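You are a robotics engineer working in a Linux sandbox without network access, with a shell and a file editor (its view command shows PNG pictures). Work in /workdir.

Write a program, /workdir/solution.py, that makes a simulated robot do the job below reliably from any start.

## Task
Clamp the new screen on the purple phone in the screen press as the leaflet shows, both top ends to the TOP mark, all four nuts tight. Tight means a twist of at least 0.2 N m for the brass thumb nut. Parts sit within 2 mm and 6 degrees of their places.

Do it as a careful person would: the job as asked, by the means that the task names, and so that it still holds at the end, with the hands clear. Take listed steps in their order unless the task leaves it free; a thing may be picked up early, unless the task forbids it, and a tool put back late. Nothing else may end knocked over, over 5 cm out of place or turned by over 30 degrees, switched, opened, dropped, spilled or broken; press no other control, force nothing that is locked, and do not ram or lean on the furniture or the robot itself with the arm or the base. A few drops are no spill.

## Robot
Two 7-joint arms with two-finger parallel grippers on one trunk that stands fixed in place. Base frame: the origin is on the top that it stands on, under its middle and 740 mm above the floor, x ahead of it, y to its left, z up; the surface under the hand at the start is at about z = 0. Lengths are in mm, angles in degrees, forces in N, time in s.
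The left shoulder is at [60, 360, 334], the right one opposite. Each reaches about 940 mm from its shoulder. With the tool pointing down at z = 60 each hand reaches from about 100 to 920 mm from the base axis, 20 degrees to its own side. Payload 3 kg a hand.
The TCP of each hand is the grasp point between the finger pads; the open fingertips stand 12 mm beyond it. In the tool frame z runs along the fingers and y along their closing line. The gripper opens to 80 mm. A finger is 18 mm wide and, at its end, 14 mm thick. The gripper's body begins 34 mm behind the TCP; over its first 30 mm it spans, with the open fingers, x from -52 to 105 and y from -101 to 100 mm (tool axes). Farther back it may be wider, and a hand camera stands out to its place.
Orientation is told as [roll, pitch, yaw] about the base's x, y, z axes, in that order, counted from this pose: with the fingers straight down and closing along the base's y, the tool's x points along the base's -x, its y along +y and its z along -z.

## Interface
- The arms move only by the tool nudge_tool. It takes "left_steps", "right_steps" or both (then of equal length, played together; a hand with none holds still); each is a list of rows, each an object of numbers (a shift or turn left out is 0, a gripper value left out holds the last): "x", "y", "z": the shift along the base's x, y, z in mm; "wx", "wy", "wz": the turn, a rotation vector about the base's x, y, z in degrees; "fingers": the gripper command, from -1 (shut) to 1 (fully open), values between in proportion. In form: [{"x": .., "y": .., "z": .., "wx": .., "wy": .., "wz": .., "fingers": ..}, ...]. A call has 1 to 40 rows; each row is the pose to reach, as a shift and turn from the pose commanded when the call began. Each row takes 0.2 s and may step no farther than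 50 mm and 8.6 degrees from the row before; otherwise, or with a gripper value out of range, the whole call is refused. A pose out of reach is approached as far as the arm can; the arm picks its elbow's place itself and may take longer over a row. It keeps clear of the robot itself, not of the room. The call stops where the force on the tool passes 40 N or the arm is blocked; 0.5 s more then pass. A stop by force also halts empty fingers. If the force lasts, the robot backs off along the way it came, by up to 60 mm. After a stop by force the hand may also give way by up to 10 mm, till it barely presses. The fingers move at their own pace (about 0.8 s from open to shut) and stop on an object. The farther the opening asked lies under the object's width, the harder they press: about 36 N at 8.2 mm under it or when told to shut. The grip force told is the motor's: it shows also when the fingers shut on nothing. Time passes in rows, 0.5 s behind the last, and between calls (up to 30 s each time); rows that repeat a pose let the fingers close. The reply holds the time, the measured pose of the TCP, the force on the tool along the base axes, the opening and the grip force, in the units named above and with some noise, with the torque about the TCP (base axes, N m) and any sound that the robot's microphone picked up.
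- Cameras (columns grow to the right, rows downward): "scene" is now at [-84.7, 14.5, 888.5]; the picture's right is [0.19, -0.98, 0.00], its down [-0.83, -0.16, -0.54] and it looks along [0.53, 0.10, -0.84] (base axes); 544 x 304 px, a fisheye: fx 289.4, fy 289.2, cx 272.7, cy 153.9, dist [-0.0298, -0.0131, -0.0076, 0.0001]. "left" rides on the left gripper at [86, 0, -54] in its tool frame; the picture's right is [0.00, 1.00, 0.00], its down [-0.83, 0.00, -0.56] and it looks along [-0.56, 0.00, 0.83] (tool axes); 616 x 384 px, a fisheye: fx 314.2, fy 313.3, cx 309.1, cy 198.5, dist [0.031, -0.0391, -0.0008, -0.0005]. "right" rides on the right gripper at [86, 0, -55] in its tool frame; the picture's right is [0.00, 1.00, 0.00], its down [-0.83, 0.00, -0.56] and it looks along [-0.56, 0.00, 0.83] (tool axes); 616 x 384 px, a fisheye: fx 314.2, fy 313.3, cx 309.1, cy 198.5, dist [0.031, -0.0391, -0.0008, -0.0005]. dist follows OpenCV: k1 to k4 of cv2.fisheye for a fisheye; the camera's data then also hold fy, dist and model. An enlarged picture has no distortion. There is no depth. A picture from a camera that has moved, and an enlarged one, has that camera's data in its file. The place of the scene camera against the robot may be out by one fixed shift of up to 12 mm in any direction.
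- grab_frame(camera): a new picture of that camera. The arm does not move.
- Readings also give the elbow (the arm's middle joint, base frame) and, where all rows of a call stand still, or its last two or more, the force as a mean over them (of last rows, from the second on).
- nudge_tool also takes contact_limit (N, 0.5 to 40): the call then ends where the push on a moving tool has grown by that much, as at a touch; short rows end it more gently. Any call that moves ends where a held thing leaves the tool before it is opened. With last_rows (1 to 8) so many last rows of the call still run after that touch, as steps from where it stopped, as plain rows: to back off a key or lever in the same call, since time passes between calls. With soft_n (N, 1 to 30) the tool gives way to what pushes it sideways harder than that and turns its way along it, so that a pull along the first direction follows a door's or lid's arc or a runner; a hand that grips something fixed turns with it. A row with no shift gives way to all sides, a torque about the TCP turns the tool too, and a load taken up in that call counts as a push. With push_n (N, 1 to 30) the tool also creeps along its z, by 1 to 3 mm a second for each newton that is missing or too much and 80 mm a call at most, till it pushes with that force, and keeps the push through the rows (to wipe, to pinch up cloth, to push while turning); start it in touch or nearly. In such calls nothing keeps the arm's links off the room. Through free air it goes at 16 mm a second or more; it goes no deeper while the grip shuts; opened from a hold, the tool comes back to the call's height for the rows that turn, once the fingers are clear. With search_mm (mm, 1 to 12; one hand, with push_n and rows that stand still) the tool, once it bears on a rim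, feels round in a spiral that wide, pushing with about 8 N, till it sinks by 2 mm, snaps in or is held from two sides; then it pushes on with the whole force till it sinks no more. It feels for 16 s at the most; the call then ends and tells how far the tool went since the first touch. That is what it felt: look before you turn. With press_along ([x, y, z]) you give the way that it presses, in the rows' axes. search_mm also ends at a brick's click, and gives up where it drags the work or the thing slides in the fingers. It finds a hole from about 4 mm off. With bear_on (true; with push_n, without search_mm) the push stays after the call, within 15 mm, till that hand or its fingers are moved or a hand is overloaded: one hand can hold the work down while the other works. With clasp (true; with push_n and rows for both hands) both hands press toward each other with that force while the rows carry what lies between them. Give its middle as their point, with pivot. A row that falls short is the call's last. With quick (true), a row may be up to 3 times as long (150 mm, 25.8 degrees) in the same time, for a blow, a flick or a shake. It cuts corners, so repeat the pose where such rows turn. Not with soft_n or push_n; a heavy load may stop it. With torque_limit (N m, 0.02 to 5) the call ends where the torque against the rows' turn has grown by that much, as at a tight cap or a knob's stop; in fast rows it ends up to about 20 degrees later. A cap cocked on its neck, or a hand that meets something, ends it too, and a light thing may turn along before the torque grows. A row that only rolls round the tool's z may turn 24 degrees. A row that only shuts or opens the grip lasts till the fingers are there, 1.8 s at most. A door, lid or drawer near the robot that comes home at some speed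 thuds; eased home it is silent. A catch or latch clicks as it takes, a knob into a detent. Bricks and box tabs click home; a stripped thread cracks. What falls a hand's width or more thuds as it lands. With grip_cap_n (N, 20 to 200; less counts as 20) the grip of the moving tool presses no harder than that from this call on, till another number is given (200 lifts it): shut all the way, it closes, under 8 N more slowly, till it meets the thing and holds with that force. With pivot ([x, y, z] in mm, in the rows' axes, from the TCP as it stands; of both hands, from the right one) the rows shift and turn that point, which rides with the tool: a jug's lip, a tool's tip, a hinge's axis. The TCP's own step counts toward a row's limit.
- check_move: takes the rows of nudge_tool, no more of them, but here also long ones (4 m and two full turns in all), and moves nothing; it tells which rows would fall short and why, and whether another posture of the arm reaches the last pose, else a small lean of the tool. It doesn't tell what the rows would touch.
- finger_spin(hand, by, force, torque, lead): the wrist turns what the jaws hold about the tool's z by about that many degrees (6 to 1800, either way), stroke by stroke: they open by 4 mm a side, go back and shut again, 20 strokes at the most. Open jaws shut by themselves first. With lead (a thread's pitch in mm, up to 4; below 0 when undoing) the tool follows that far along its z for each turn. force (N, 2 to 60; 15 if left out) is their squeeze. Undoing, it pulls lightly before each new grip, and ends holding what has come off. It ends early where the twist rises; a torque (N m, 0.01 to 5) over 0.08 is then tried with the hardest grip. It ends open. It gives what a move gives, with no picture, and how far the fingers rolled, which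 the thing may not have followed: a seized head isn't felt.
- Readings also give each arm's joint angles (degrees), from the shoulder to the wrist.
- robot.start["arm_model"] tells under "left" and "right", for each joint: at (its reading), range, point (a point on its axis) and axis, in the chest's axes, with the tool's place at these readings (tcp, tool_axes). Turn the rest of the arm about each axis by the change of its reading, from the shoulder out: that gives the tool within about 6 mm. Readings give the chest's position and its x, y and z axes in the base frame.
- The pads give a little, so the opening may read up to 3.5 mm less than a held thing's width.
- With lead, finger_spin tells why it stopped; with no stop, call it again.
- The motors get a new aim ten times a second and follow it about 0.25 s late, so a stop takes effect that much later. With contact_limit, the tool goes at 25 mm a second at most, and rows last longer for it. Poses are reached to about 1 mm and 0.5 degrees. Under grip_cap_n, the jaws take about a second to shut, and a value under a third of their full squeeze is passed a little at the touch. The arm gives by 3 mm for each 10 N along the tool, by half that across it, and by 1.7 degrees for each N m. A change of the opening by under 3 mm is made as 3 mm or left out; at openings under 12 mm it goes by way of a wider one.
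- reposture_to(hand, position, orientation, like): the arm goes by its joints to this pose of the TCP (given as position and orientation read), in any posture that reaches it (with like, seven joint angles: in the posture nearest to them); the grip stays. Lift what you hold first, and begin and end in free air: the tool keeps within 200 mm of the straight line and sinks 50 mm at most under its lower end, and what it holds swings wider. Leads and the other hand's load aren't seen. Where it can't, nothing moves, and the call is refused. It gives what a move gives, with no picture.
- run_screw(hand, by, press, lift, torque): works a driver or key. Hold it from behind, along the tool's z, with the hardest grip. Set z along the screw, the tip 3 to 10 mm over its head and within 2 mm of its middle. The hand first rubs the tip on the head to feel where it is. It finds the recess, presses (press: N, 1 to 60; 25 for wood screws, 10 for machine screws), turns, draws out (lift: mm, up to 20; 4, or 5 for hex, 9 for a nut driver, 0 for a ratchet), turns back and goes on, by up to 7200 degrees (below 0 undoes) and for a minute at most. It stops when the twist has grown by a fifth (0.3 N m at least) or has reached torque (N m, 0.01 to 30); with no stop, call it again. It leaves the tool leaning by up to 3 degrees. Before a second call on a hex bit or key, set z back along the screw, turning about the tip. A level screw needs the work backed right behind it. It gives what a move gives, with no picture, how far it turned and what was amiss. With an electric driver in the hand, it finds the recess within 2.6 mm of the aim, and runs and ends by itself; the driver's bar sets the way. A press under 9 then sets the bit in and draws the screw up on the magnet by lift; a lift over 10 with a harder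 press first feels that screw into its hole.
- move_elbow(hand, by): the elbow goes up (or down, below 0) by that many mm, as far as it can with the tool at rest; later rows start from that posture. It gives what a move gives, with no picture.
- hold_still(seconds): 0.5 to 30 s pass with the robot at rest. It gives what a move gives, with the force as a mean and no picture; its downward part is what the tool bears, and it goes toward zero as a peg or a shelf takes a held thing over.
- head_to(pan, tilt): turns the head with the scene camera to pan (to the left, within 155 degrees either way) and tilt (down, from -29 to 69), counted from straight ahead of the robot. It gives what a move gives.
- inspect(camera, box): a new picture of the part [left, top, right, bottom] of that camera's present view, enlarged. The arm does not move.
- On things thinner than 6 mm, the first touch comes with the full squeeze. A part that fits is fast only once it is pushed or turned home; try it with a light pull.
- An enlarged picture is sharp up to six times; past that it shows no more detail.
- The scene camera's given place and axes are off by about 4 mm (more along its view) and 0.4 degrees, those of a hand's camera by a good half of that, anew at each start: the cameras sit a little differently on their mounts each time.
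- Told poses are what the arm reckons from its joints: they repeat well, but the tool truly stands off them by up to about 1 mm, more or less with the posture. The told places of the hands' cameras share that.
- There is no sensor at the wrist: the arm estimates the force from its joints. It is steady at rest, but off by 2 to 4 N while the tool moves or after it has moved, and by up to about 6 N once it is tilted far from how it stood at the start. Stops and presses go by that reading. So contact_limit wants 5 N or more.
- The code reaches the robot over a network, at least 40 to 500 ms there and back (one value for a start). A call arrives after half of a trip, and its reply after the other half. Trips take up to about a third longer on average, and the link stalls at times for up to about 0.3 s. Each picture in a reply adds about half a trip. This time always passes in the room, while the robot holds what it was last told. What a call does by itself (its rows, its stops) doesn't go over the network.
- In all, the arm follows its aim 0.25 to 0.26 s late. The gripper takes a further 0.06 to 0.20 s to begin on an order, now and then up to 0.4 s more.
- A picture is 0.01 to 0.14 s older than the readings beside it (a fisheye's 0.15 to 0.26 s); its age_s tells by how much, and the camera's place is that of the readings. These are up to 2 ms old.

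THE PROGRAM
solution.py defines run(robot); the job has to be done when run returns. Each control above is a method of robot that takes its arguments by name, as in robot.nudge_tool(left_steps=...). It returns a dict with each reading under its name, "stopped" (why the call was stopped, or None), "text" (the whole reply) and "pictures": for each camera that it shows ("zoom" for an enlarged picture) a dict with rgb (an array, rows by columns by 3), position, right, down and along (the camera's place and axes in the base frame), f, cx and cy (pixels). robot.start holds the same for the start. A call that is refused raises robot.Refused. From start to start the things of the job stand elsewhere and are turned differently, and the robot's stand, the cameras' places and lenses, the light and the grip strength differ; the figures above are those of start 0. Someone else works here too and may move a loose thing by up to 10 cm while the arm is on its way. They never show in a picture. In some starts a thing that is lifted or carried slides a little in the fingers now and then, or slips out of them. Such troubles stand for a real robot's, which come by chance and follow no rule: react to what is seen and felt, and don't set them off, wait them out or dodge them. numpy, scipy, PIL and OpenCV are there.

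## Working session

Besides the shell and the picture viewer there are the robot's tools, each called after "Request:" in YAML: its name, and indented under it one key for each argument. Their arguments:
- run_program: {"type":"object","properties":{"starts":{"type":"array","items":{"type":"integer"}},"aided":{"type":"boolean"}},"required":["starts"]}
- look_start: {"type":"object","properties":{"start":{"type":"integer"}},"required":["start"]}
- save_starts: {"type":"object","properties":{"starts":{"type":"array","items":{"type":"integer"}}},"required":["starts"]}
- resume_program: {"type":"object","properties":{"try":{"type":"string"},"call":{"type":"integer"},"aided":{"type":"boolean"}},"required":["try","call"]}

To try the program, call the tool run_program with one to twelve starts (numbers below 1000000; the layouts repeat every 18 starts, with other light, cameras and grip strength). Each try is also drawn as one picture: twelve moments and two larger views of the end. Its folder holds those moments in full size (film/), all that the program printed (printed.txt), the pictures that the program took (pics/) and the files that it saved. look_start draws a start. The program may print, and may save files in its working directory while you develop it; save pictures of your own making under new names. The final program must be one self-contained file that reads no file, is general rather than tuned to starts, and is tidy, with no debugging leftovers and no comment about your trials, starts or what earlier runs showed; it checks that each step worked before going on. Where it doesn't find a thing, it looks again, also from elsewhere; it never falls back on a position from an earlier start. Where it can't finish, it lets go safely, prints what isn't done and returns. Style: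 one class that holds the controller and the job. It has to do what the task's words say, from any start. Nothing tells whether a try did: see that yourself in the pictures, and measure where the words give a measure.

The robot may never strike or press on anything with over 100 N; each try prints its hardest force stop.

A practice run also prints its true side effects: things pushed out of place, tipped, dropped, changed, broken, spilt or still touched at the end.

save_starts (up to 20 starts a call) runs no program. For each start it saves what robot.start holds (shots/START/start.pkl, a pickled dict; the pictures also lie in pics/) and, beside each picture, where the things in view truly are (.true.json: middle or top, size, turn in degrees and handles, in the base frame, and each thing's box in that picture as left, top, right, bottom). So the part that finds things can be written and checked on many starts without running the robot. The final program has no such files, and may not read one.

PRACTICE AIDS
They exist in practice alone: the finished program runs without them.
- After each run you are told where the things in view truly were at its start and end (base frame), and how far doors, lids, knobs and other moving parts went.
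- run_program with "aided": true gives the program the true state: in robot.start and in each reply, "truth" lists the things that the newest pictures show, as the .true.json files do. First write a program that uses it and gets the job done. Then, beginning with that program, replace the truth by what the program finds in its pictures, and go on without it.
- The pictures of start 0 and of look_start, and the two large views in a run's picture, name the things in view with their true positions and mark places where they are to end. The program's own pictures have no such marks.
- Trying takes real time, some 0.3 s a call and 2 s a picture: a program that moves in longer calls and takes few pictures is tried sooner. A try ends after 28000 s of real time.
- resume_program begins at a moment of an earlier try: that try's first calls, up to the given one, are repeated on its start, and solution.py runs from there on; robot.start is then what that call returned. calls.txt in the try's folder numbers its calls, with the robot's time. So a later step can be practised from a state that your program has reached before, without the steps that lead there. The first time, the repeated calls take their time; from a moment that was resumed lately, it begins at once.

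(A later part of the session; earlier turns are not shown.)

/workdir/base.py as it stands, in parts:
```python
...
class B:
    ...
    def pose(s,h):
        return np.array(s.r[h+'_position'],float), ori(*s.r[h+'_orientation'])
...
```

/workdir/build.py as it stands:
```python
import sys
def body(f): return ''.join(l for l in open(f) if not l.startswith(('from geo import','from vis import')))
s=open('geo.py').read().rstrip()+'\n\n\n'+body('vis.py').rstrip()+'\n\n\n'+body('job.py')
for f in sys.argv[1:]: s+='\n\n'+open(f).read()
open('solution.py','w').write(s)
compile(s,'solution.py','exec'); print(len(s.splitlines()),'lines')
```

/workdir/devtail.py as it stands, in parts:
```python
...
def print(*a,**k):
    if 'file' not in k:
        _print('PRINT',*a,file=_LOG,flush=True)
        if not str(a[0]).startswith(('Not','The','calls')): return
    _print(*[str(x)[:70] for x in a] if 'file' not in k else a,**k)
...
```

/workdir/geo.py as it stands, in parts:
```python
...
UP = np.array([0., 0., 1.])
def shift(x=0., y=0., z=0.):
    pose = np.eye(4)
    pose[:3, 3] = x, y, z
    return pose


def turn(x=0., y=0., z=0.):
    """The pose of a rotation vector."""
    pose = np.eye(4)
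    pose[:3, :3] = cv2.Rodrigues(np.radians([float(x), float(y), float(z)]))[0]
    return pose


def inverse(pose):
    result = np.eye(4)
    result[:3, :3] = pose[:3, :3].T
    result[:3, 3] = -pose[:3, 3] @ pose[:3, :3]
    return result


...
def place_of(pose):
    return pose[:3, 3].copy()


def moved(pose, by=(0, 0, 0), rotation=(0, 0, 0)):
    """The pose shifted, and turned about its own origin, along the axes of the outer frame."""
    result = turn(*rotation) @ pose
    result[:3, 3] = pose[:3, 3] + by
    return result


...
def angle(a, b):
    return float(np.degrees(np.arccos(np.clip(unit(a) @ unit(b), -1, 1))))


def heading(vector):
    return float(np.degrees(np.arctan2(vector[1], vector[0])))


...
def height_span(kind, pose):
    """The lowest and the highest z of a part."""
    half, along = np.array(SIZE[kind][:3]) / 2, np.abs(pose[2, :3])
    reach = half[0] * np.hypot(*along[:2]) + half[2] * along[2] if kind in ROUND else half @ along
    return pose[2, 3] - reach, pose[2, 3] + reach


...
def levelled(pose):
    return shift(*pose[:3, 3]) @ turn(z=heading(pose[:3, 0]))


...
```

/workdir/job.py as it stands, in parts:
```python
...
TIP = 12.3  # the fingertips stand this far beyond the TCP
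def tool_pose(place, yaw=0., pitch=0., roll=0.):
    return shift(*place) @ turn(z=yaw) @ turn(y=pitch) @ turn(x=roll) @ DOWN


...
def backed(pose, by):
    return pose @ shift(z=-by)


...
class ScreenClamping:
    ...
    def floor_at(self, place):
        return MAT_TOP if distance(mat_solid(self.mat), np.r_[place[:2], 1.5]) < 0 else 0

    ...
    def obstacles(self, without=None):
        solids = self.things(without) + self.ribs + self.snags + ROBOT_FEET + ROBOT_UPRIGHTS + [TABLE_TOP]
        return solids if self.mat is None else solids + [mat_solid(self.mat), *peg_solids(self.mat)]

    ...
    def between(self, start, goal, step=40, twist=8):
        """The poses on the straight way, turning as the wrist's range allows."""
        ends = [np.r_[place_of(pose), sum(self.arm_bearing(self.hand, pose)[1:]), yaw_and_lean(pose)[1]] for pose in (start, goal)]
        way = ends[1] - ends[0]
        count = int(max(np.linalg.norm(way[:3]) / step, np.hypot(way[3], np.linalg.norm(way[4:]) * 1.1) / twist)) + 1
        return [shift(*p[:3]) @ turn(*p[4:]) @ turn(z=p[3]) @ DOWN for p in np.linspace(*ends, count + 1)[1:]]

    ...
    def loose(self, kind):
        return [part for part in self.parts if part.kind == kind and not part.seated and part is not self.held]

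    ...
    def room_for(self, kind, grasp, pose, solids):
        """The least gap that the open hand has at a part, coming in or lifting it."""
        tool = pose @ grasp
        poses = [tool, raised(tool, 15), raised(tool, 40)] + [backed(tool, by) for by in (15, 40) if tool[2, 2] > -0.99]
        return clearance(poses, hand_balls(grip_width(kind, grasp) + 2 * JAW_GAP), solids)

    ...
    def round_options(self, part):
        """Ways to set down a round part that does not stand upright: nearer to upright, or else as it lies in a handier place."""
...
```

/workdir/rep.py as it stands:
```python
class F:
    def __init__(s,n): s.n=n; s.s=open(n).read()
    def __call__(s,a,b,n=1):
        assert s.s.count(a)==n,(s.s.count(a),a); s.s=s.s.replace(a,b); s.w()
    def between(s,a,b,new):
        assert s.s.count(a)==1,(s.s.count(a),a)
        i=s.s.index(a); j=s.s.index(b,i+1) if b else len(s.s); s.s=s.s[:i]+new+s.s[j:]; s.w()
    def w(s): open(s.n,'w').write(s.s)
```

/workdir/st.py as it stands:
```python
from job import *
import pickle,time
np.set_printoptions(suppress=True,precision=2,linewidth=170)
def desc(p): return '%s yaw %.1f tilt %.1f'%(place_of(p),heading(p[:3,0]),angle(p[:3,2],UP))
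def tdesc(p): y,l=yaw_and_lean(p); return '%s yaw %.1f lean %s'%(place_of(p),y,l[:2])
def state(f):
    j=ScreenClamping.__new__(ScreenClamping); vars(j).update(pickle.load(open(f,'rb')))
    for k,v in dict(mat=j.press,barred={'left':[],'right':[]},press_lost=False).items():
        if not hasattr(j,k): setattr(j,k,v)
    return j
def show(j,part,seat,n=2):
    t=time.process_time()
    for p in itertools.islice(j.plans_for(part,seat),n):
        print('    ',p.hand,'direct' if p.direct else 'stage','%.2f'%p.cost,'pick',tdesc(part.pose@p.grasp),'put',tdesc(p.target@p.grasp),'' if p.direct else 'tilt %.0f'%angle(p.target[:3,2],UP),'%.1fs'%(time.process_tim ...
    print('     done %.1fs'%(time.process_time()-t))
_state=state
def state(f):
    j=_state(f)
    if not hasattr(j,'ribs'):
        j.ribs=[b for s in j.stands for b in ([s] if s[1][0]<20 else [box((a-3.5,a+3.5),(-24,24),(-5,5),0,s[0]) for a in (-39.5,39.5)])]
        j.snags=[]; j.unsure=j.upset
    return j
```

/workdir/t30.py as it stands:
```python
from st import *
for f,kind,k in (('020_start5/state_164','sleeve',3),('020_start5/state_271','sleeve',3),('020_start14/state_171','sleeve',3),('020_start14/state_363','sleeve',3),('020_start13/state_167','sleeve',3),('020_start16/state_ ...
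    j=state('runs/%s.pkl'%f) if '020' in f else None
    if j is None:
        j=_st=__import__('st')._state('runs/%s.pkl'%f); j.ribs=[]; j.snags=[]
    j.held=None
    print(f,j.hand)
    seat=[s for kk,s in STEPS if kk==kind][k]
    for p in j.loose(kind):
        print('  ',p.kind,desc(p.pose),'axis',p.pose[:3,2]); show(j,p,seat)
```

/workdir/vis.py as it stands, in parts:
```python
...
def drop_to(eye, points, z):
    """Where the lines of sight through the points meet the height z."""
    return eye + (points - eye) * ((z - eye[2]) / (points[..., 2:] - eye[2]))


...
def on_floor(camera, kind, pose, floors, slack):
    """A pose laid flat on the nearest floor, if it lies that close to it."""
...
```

View /workdir/v/a.png

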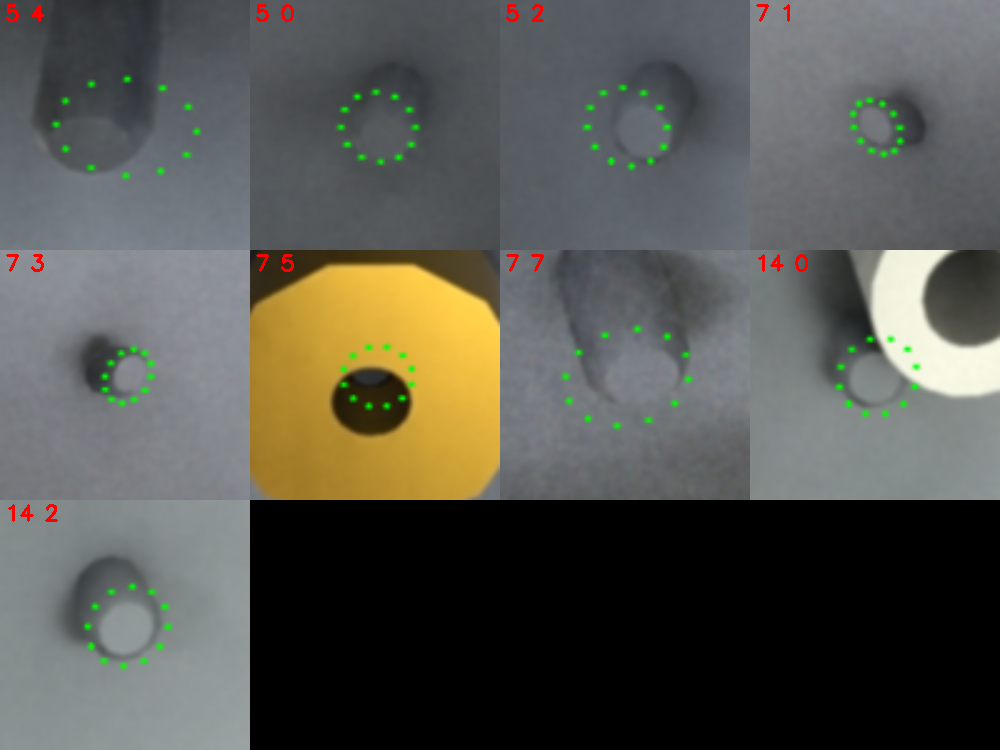

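```bash
cd /workdir && cat > t33.py <<'E'
from st import *
j=state('runs/020_start14/state_363.pkl'); j.held=None
p=j.loose('sleeve')[0]; S=j.obstacles(p)
print(desc(j.press),desc(j.leaflet))
opts=j.round_options(p); print(len(opts))
seen=set()
for c,g,T in opts:
    k=tdesc(p.pose@g)
    if k in seen: continue
    seen.add(k)
    gaps=[j.room_for('sleeve',g,p.pose,[s]) for s in S]; i=int(np.argmin(gaps))
    if len(seen)%4==0: print('%.2f'%c,k,len(T),'gap %.1f'%gaps[i],place_of(S[i][0]),S[i][1])
E
python t33.py
```

```text
[262.98  35.01  16.5 ] yaw -90.0 tilt 0.0 [475.07  22.42  -0.07] yaw -0.3 tilt 0.1
123
2.23 [430.38 -24.94  17.35] yaw -179.8 lean [-0.05 14.  ] 72 gap -11.4 [562.56  22.11 130.9 ] [  6.  210.  157.5]
2.23 [426.36 -24.96  17.35] yaw 0.2 lean [  0.05 -14.  ] 72 gap -0.4 [314.99  -2.98  38.  ] [ 3.   3.  21.5]
5.87 [420.84 -24.98  17.92] yaw 0.2 lean [  0.09 -22.  ] 60 gap -4.6 [314.99  -2.98  26.  ] [ 7.  7. 11.]
5.73 [422.36 -24.98  17.25] yaw 0.2 lean [  0.05 -14.  ] 60 gap -0.3 [314.99  -2.98  38.  ] [ 3.   3.  21.5]
5.10 [427.62 -24.96  16.41] yaw 0.2 lean [ 0.02 -6.  ] 60 gap 0.2 [301.98  35.02   1.5 ] [335.  139.    1.5]
5.53 [432.14 -24.94  15.93] yaw 0.2 lean [ 0.01 -2.  ] 60 gap 0.3 [301.98  35.02   1.5 ] [335.  139.    1.5]
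5.53 [424.6  -24.97  15.75] yaw 0.2 lean [-0.01  2.  ] 60 gap 0.1 [301.98  35.02   1.5 ] [335.  139.    1.5]
5.17 [429.71 -24.95  16.91] yaw 0.2 lean [-0.04 10.  ] 60 gap 0.2 [301.98  35.02   1.5 ] [335.  139.    1.5]
5.73 [434.38 -24.93  17.44] yaw 0.2 lean [-0.05 14.  ] 60 gap -6.3 [562.56  22.11 130.9 ] [  6.  210.  157.5]
5.80 [427.11 -24.96  17.62] yaw 0.2 lean [-0.07 18.  ] 60 gap -9.8 [562.56  22.11 130.9 ] [  6.  210.  157.5]
5.43 [432.74 -24.94  18.23] yaw 0.2 lean [-0.1 26. ] 60 gap -30.8 [562.56  22.11 130.9 ] [  6.  210.  157.5]
5.93 [428.74 -24.95  18.14] yaw -179.8 lean [-0.1 26. ] 60 gap -29.8 [562.56  22.11 130.9 ] [  6.  210.  157.5]
5.80 [427.11 -24.96  17.62] yaw -179.8 lean [-0.07 18.  ] 60 gap -11.9 [562.56  22.11 130.9 ] [  6.  210.  157.5]
5.67 [433.71 -24.93  17.  ] yaw -179.8 lean [-0.04 10.  ] 60 gap -11.4 [562.56  22.11 130.9 ] [  6.  210.  157.5]
5.60 [425.12 -24.97  16.32] yaw -179.8 lean [-0.02  6.  ] 60 gap -11.5 [562.56  22.11 130.9 ] [  6.  210.  157.5]
5.03 [428.14 -24.95  15.84] yaw -179.8 lean [ 0.01 -2.  ] 60 gap -8.6 [562.56  22.11 130.9 ] [  6.  210.  157.5]
5.60 [431.62 -24.94  16.5 ] yaw -179.8 lean [ 0.02 -6.  ] 60 gap -3.3 [562.56  22.11 130.9 ] [  6.  210.  157.5]
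5.67 [423.03 -24.97  16.82] yaw -179.8 lean [  0.04 -10.  ] 60 gap 0.1 [301.98  35.02   1.5 ] [335.  139.    1.5]
5.30 [425.63 -24.96  17.71] yaw -179.8 lean [  0.07 -18.  ] 60 gap 0.2 [301.98  35.02   1.5 ] [335.  139.    1.5]
5.87 [428.84 -24.95  18.1 ] yaw -179.8 lean [  0.09 -22.  ] 60 gap 0.3 [301.98  35.02   1.5 ] [335.  139.    1.5]
5.93 [420.   -24.98  18.14] yaw -179.8 lean [  0.1 -26. ] 60 gap 0.1 [301.98  35.02   1.5 ] [335.  139.    1.5]
5.50 [428.37 -24.95  18.16] yaw 90.2 lean [-15.    -0.06] 60 gap -13.5 [562.56  22.11 130.9 ] [  6.  210.  157.5]
6.00 [428.38 -28.82  17.13] yaw 90.2 lean [15.    0.06] 60 gap -14.8 [562.56  22.11 130.9 ] [  6.  210.  157.5]
6.50 [428.36 -21.49  18.33] yaw 90.2 lean [-30.    -0.12] 60 gap -12.6 [562.56  22.11 130.9 ] [  6.  210.  157.5]
5.50 [428.37 -24.95  18.16] yaw -89.8 lean [15.    0.06] 60 gap -14.2 [562.56  22.11 130.9 ] [  6.  210.  157.5]
6.00 [428.35 -21.09  17.13] yaw -89.8 lean [-15.    -0.06] 60 gap -14.0 [562.56  22.11 130.9 ] [  6.  210.  157.5]
6.50 [428.38 -28.42  18.33] yaw -89.8 lean [30.    0.12] 60 gap -13.4 [562.56  22.11 130.9 ] [  6.  210.  157.5]
```

```bash
cd /workdir && python - <<'E'
from rep import F
v=F('vis.py')
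v.between("def on_floor(camera","def at_rest",'''def on_floor(camera, kind, pose, floors, slack):
    """A pose laid flat on the nearest floor, if it lies that close to it."""
    tilt = angle(pose[:3, 2], UP)
    lying = kind == 'sleeve' and tilt > 45
    flat = shift(*pose[:3, 3]) @ turn(z=heading(pose[:3, 2])) @ turn(y=90) if lying else levelled(pose)
    rise = min(np.array(floors) - height_span(kind, flat)[0], key=abs)
    if abs(rise) > slack or abs(tilt - 90 * lying) > slack + 0.5:
        return pose
    return moved(flat, drop_to(place_of(camera.pose), place_of(pose), pose[2, 3] + rise) - place_of(pose))


''')
j=F('job.py')
j.between("        pose, floor = part.pose, height_span(part.kind, part.pose)[0]\n        for spin","    def direct_plans",'''        pose, floor = part.pose, self.underside(part)
        for spin, pitch, tip in itertools.product(range(0, 360, 30 if pose[2, 2] < -0.98 else 180), range(-50, 51, 4), (1.2, 3.5)):
            tool = tool_pose(place_of(pose), heading(pose[:3, 1]) - 90 + spin, pitch)
            depth = (floor + tip + 9 * abs(tool[2, 0]) - pose[2, 3]) / -tool[2, 2] + TIP
            if depth < TIP - 2:
                yield abs(pitch) / 60 + 2 * (tip > 2), inverse(pose) @ backed(tool, max(depth, 3))

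''')
j("tilt, floor = angle(pose[:3, 2], UP), height_span(kind, pose)[0]","tilt, floor = angle(pose[:3, 2], UP), self.underside(part)")
j("""    def things(self, without=None):""","""    def underside(self, part):
        return max(height_span(part.kind, part.pose)[0], self.floor_at(place_of(part.pose)))

    def things(self, without=None):""")
E
python t30.py; grep -n "sight_again" job.py
```

```text
020_start5/state_164 right
   sleeve [459.98 227.23   8.13] yaw -9.2 tilt 89.4 axis [ 0.99 -0.16  0.01]
     right stage 7.76 pick [455.6  227.93  17.22] yaw -9.2 lean [ -4.14 -25.67] put [ 327.94 -163.64   21.79] yaw -30.0 lean [25.29 43.81] tilt 166 3.8s
     right stage 7.77 pick [455.6  227.93  17.22] yaw -9.2 lean [ -4.14 -25.67] put [ 325.08 -152.97   21.79] yaw 60.0 lean [-43.81  25.29] tilt 166 3.8s
     done 3.8s
020_start5/state_271 right
   sleeve [427.46  35.46   9.75] yaw -0.3 tilt 89.0 axis [ 1.   -0.    0.02]
     right stage 8.96 pick [423.73  35.48  18.98] yaw -0.3 lean [ -0.11 -22.  ] put [ 327.67 -163.48   22.26] yaw -30.0 lean [24.48 42.41] tilt 160 3.5s
     right stage 8.97 pick [423.73  35.48  18.98] yaw -0.3 lean [ -0.11 -22.  ] put [ 324.93 -153.23   22.26] yaw 60.0 lean [-42.41  24.48] tilt 160 3.5s
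     done 3.5s
020_start14/state_171 right
   sleeve [459.94  14.38   6.91] yaw 179.0 tilt 90.0 axis [-1.    0.02  0.  ]
     right stage 8.77 pick [456.28  14.44  15.98] yaw -1.0 lean [ -0.37 -22.  ] put [375.02 185.05  21.12] yaw 180.0 lean [  0. -54.] tilt 14 3.8s
     right stage 8.84 pick [456.28  14.44  15.98] yaw -1.0 lean [ -0.37 -22.  ] put [378.97 191.9   21.12] yaw 120.0 lean [-46.76 -27.  ] tilt 14 3.9s
     done 3.9s
020_start14/state_363 right
   sleeve [428.37 -24.95   9.28] yaw 0.2 tilt 88.7 axis [1.   0.   0.02]
     right stage 11.72 pick [428.11 -24.95  16.81] yaw 0.2 lean [ 0.01 -2.  ] put [427.7   95.06  17.77] yaw 0.0 lean [-0. -2.] tilt 89 3.3s
     right stage 11.72 pick [428.63 -24.95  16.81] yaw 0.2 lean [-0.01  2.  ] put [428.22  95.06  17.77] yaw -0.0 lean [-0.  2.] tilt 89 3.3s
     done 3.3s
020_start13/state_167 right
   sleeve [514.19 -18.48   6.97] yaw 0.3 tilt 89.1 axis [1.   0.01 0.02]
     right stage 8.48 pick [509.69 -18.51  16.2 ] yaw 0.3 lean [  0.15 -26.  ] put [457.84 197.88  21.84] yaw 150.0 lean [-25.47 -44.11] tilt 166 4.2s
     right stage 8.48 pick [509.69 -18.51  16.2 ] yaw 0.3 lean [  0.15 -26.  ] put [456.78 193.89  21.84] yaw 180.0 lean [ -0.   -50.93] tilt 166 4.2s
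     done 4.2s
020_start16/state_108 right
   pad [412.78 263.89   8.  ] yaw 89.8 tilt 0.0 axis [0. 0. 1.]
     right direct 1.01 pick [412.78 263.89  17.3 ] yaw 89.8 lean [ 0. -0.] put [312.66  35.13  40.8 ] yaw 89.7 lean [ 0. -0.]  0.1s
     right direct 1.07 pick [412.78 263.89  20.3 ] yaw 89.8 lean [ 0. -0.] put [312.66  35.13  43.8 ] yaw 89.7 lean [ 0. -0.]  0.1s
     done 0.1s
020_start7/state_429 left
   nut [ 503.12 -414.97    7.5 ] yaw -43.4 tilt 0.0 axis [0. 0. 1.]
     right stage 5.92 pick [ 503.12 -414.97   15.3 ] yaw -13.4 lean [-0. -0.] put [418.33  84.73  18.3 ] yaw -0.0 lean [-0. -0.] tilt 0 2.2s
     right stage 5.92 pick [ 503.12 -414.97   15.3 ] yaw -13.4 lean [-0. -0.] put [463.32 144.74  18.3 ] yaw -0.0 lean [-0. -0.] tilt 0 2.2s
     done 2.2s
   nut [ 438.73 -402.33    7.5 ] yaw -35.0 tilt 0.0 axis [0. 0. 1.]
     right stage 6.44 pick [ 438.73 -402.33   19.3 ] yaw 55.0 lean [ 0. -0.] put [418.33  84.73  22.3 ] yaw 60.0 lean [ 0. -0.] tilt 0 1.4s
     right stage 6.44 pick [ 438.73 -402.33   19.3 ] yaw 70.0 lean [ 0. -0.] put [418.33  84.73  22.3 ] yaw 75.0 lean [ 0. -0.] tilt 0 1.4s
     done 1.4s
020_start9/state_421 left
   nut [ 509.91 -409.27    7.5 ] yaw -33.6 tilt 0.0 axis [0. 0. 1.]
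     right stage 5.91 pick [ 509.91 -409.27   15.3 ] yaw -3.6 lean [-0. -0.] put [432.04  85.58  18.3 ] yaw -0.0 lean [-0. -0.] tilt 0 2.4s
     right stage 5.91 pick [ 509.91 -409.27   15.3 ] yaw -3.6 lean [-0. -0.] put [431.7  160.58  18.3 ] yaw -0.0 lean [-0. -0.] tilt 0 2.4s
     done 2.4s
   nut [ 226.46 -389.25   10.5 ] yaw -45.4 tilt 0.0 axis [0. 0. 1.]
     left stage 6.65 pick [ 226.46 -389.25   20.21] yaw -135.4 lean [-10.54  10.68] put [432.04  85.58  20.21] yaw -150.0 lean [-7.5  12.99] tilt 0 0.9s
     left stage 6.65 pick [ 226.46 -389.25   20.21] yaw -135.4 lean [-10.54  10.68] put [431.7  160.58  20.21] yaw -150.0 lean [-7.5  12.99] tilt 0 0.9s
     done 0.9s
018_start16/state_472 left
   nut [ 271.91 -124.48   17.47] yaw -88.5 tilt 99.9 axis [ 0.    0.99 -0.17]
     left stage 10.36 pick [ 271.91 -124.38   20.47] yaw -90.0 lean [-2.  0.] put [ 371.51 -189.85   20.1 ] yaw -90.0 lean [-2.    0.52] tilt 100 3.4s
     left stage 10.36 pick [ 271.91 -124.59   20.47] yaw -90.0 lean [ 2. -0.] put [ 356.87 -114.99   20.1 ] yaw -90.1 lean [2.   0.52] tilt 100 3.4s
     done 3.4s
676:    def sight_again(self, part):
691:        pose = self.sight_again(part) @ plan.grasp
```

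```bash
cd /workdir && python - <<'E'
from rep import F
g=F('geo.py')
g("STUDS = ((38, 52), (-38, -52), (38, -52), (-38, 52))","STUDS = ((38, -52), (-38, 52), (-38, -52), (38, 52))")
E
python build.py devtail.py exp.py
```

```text
1706 lines
```

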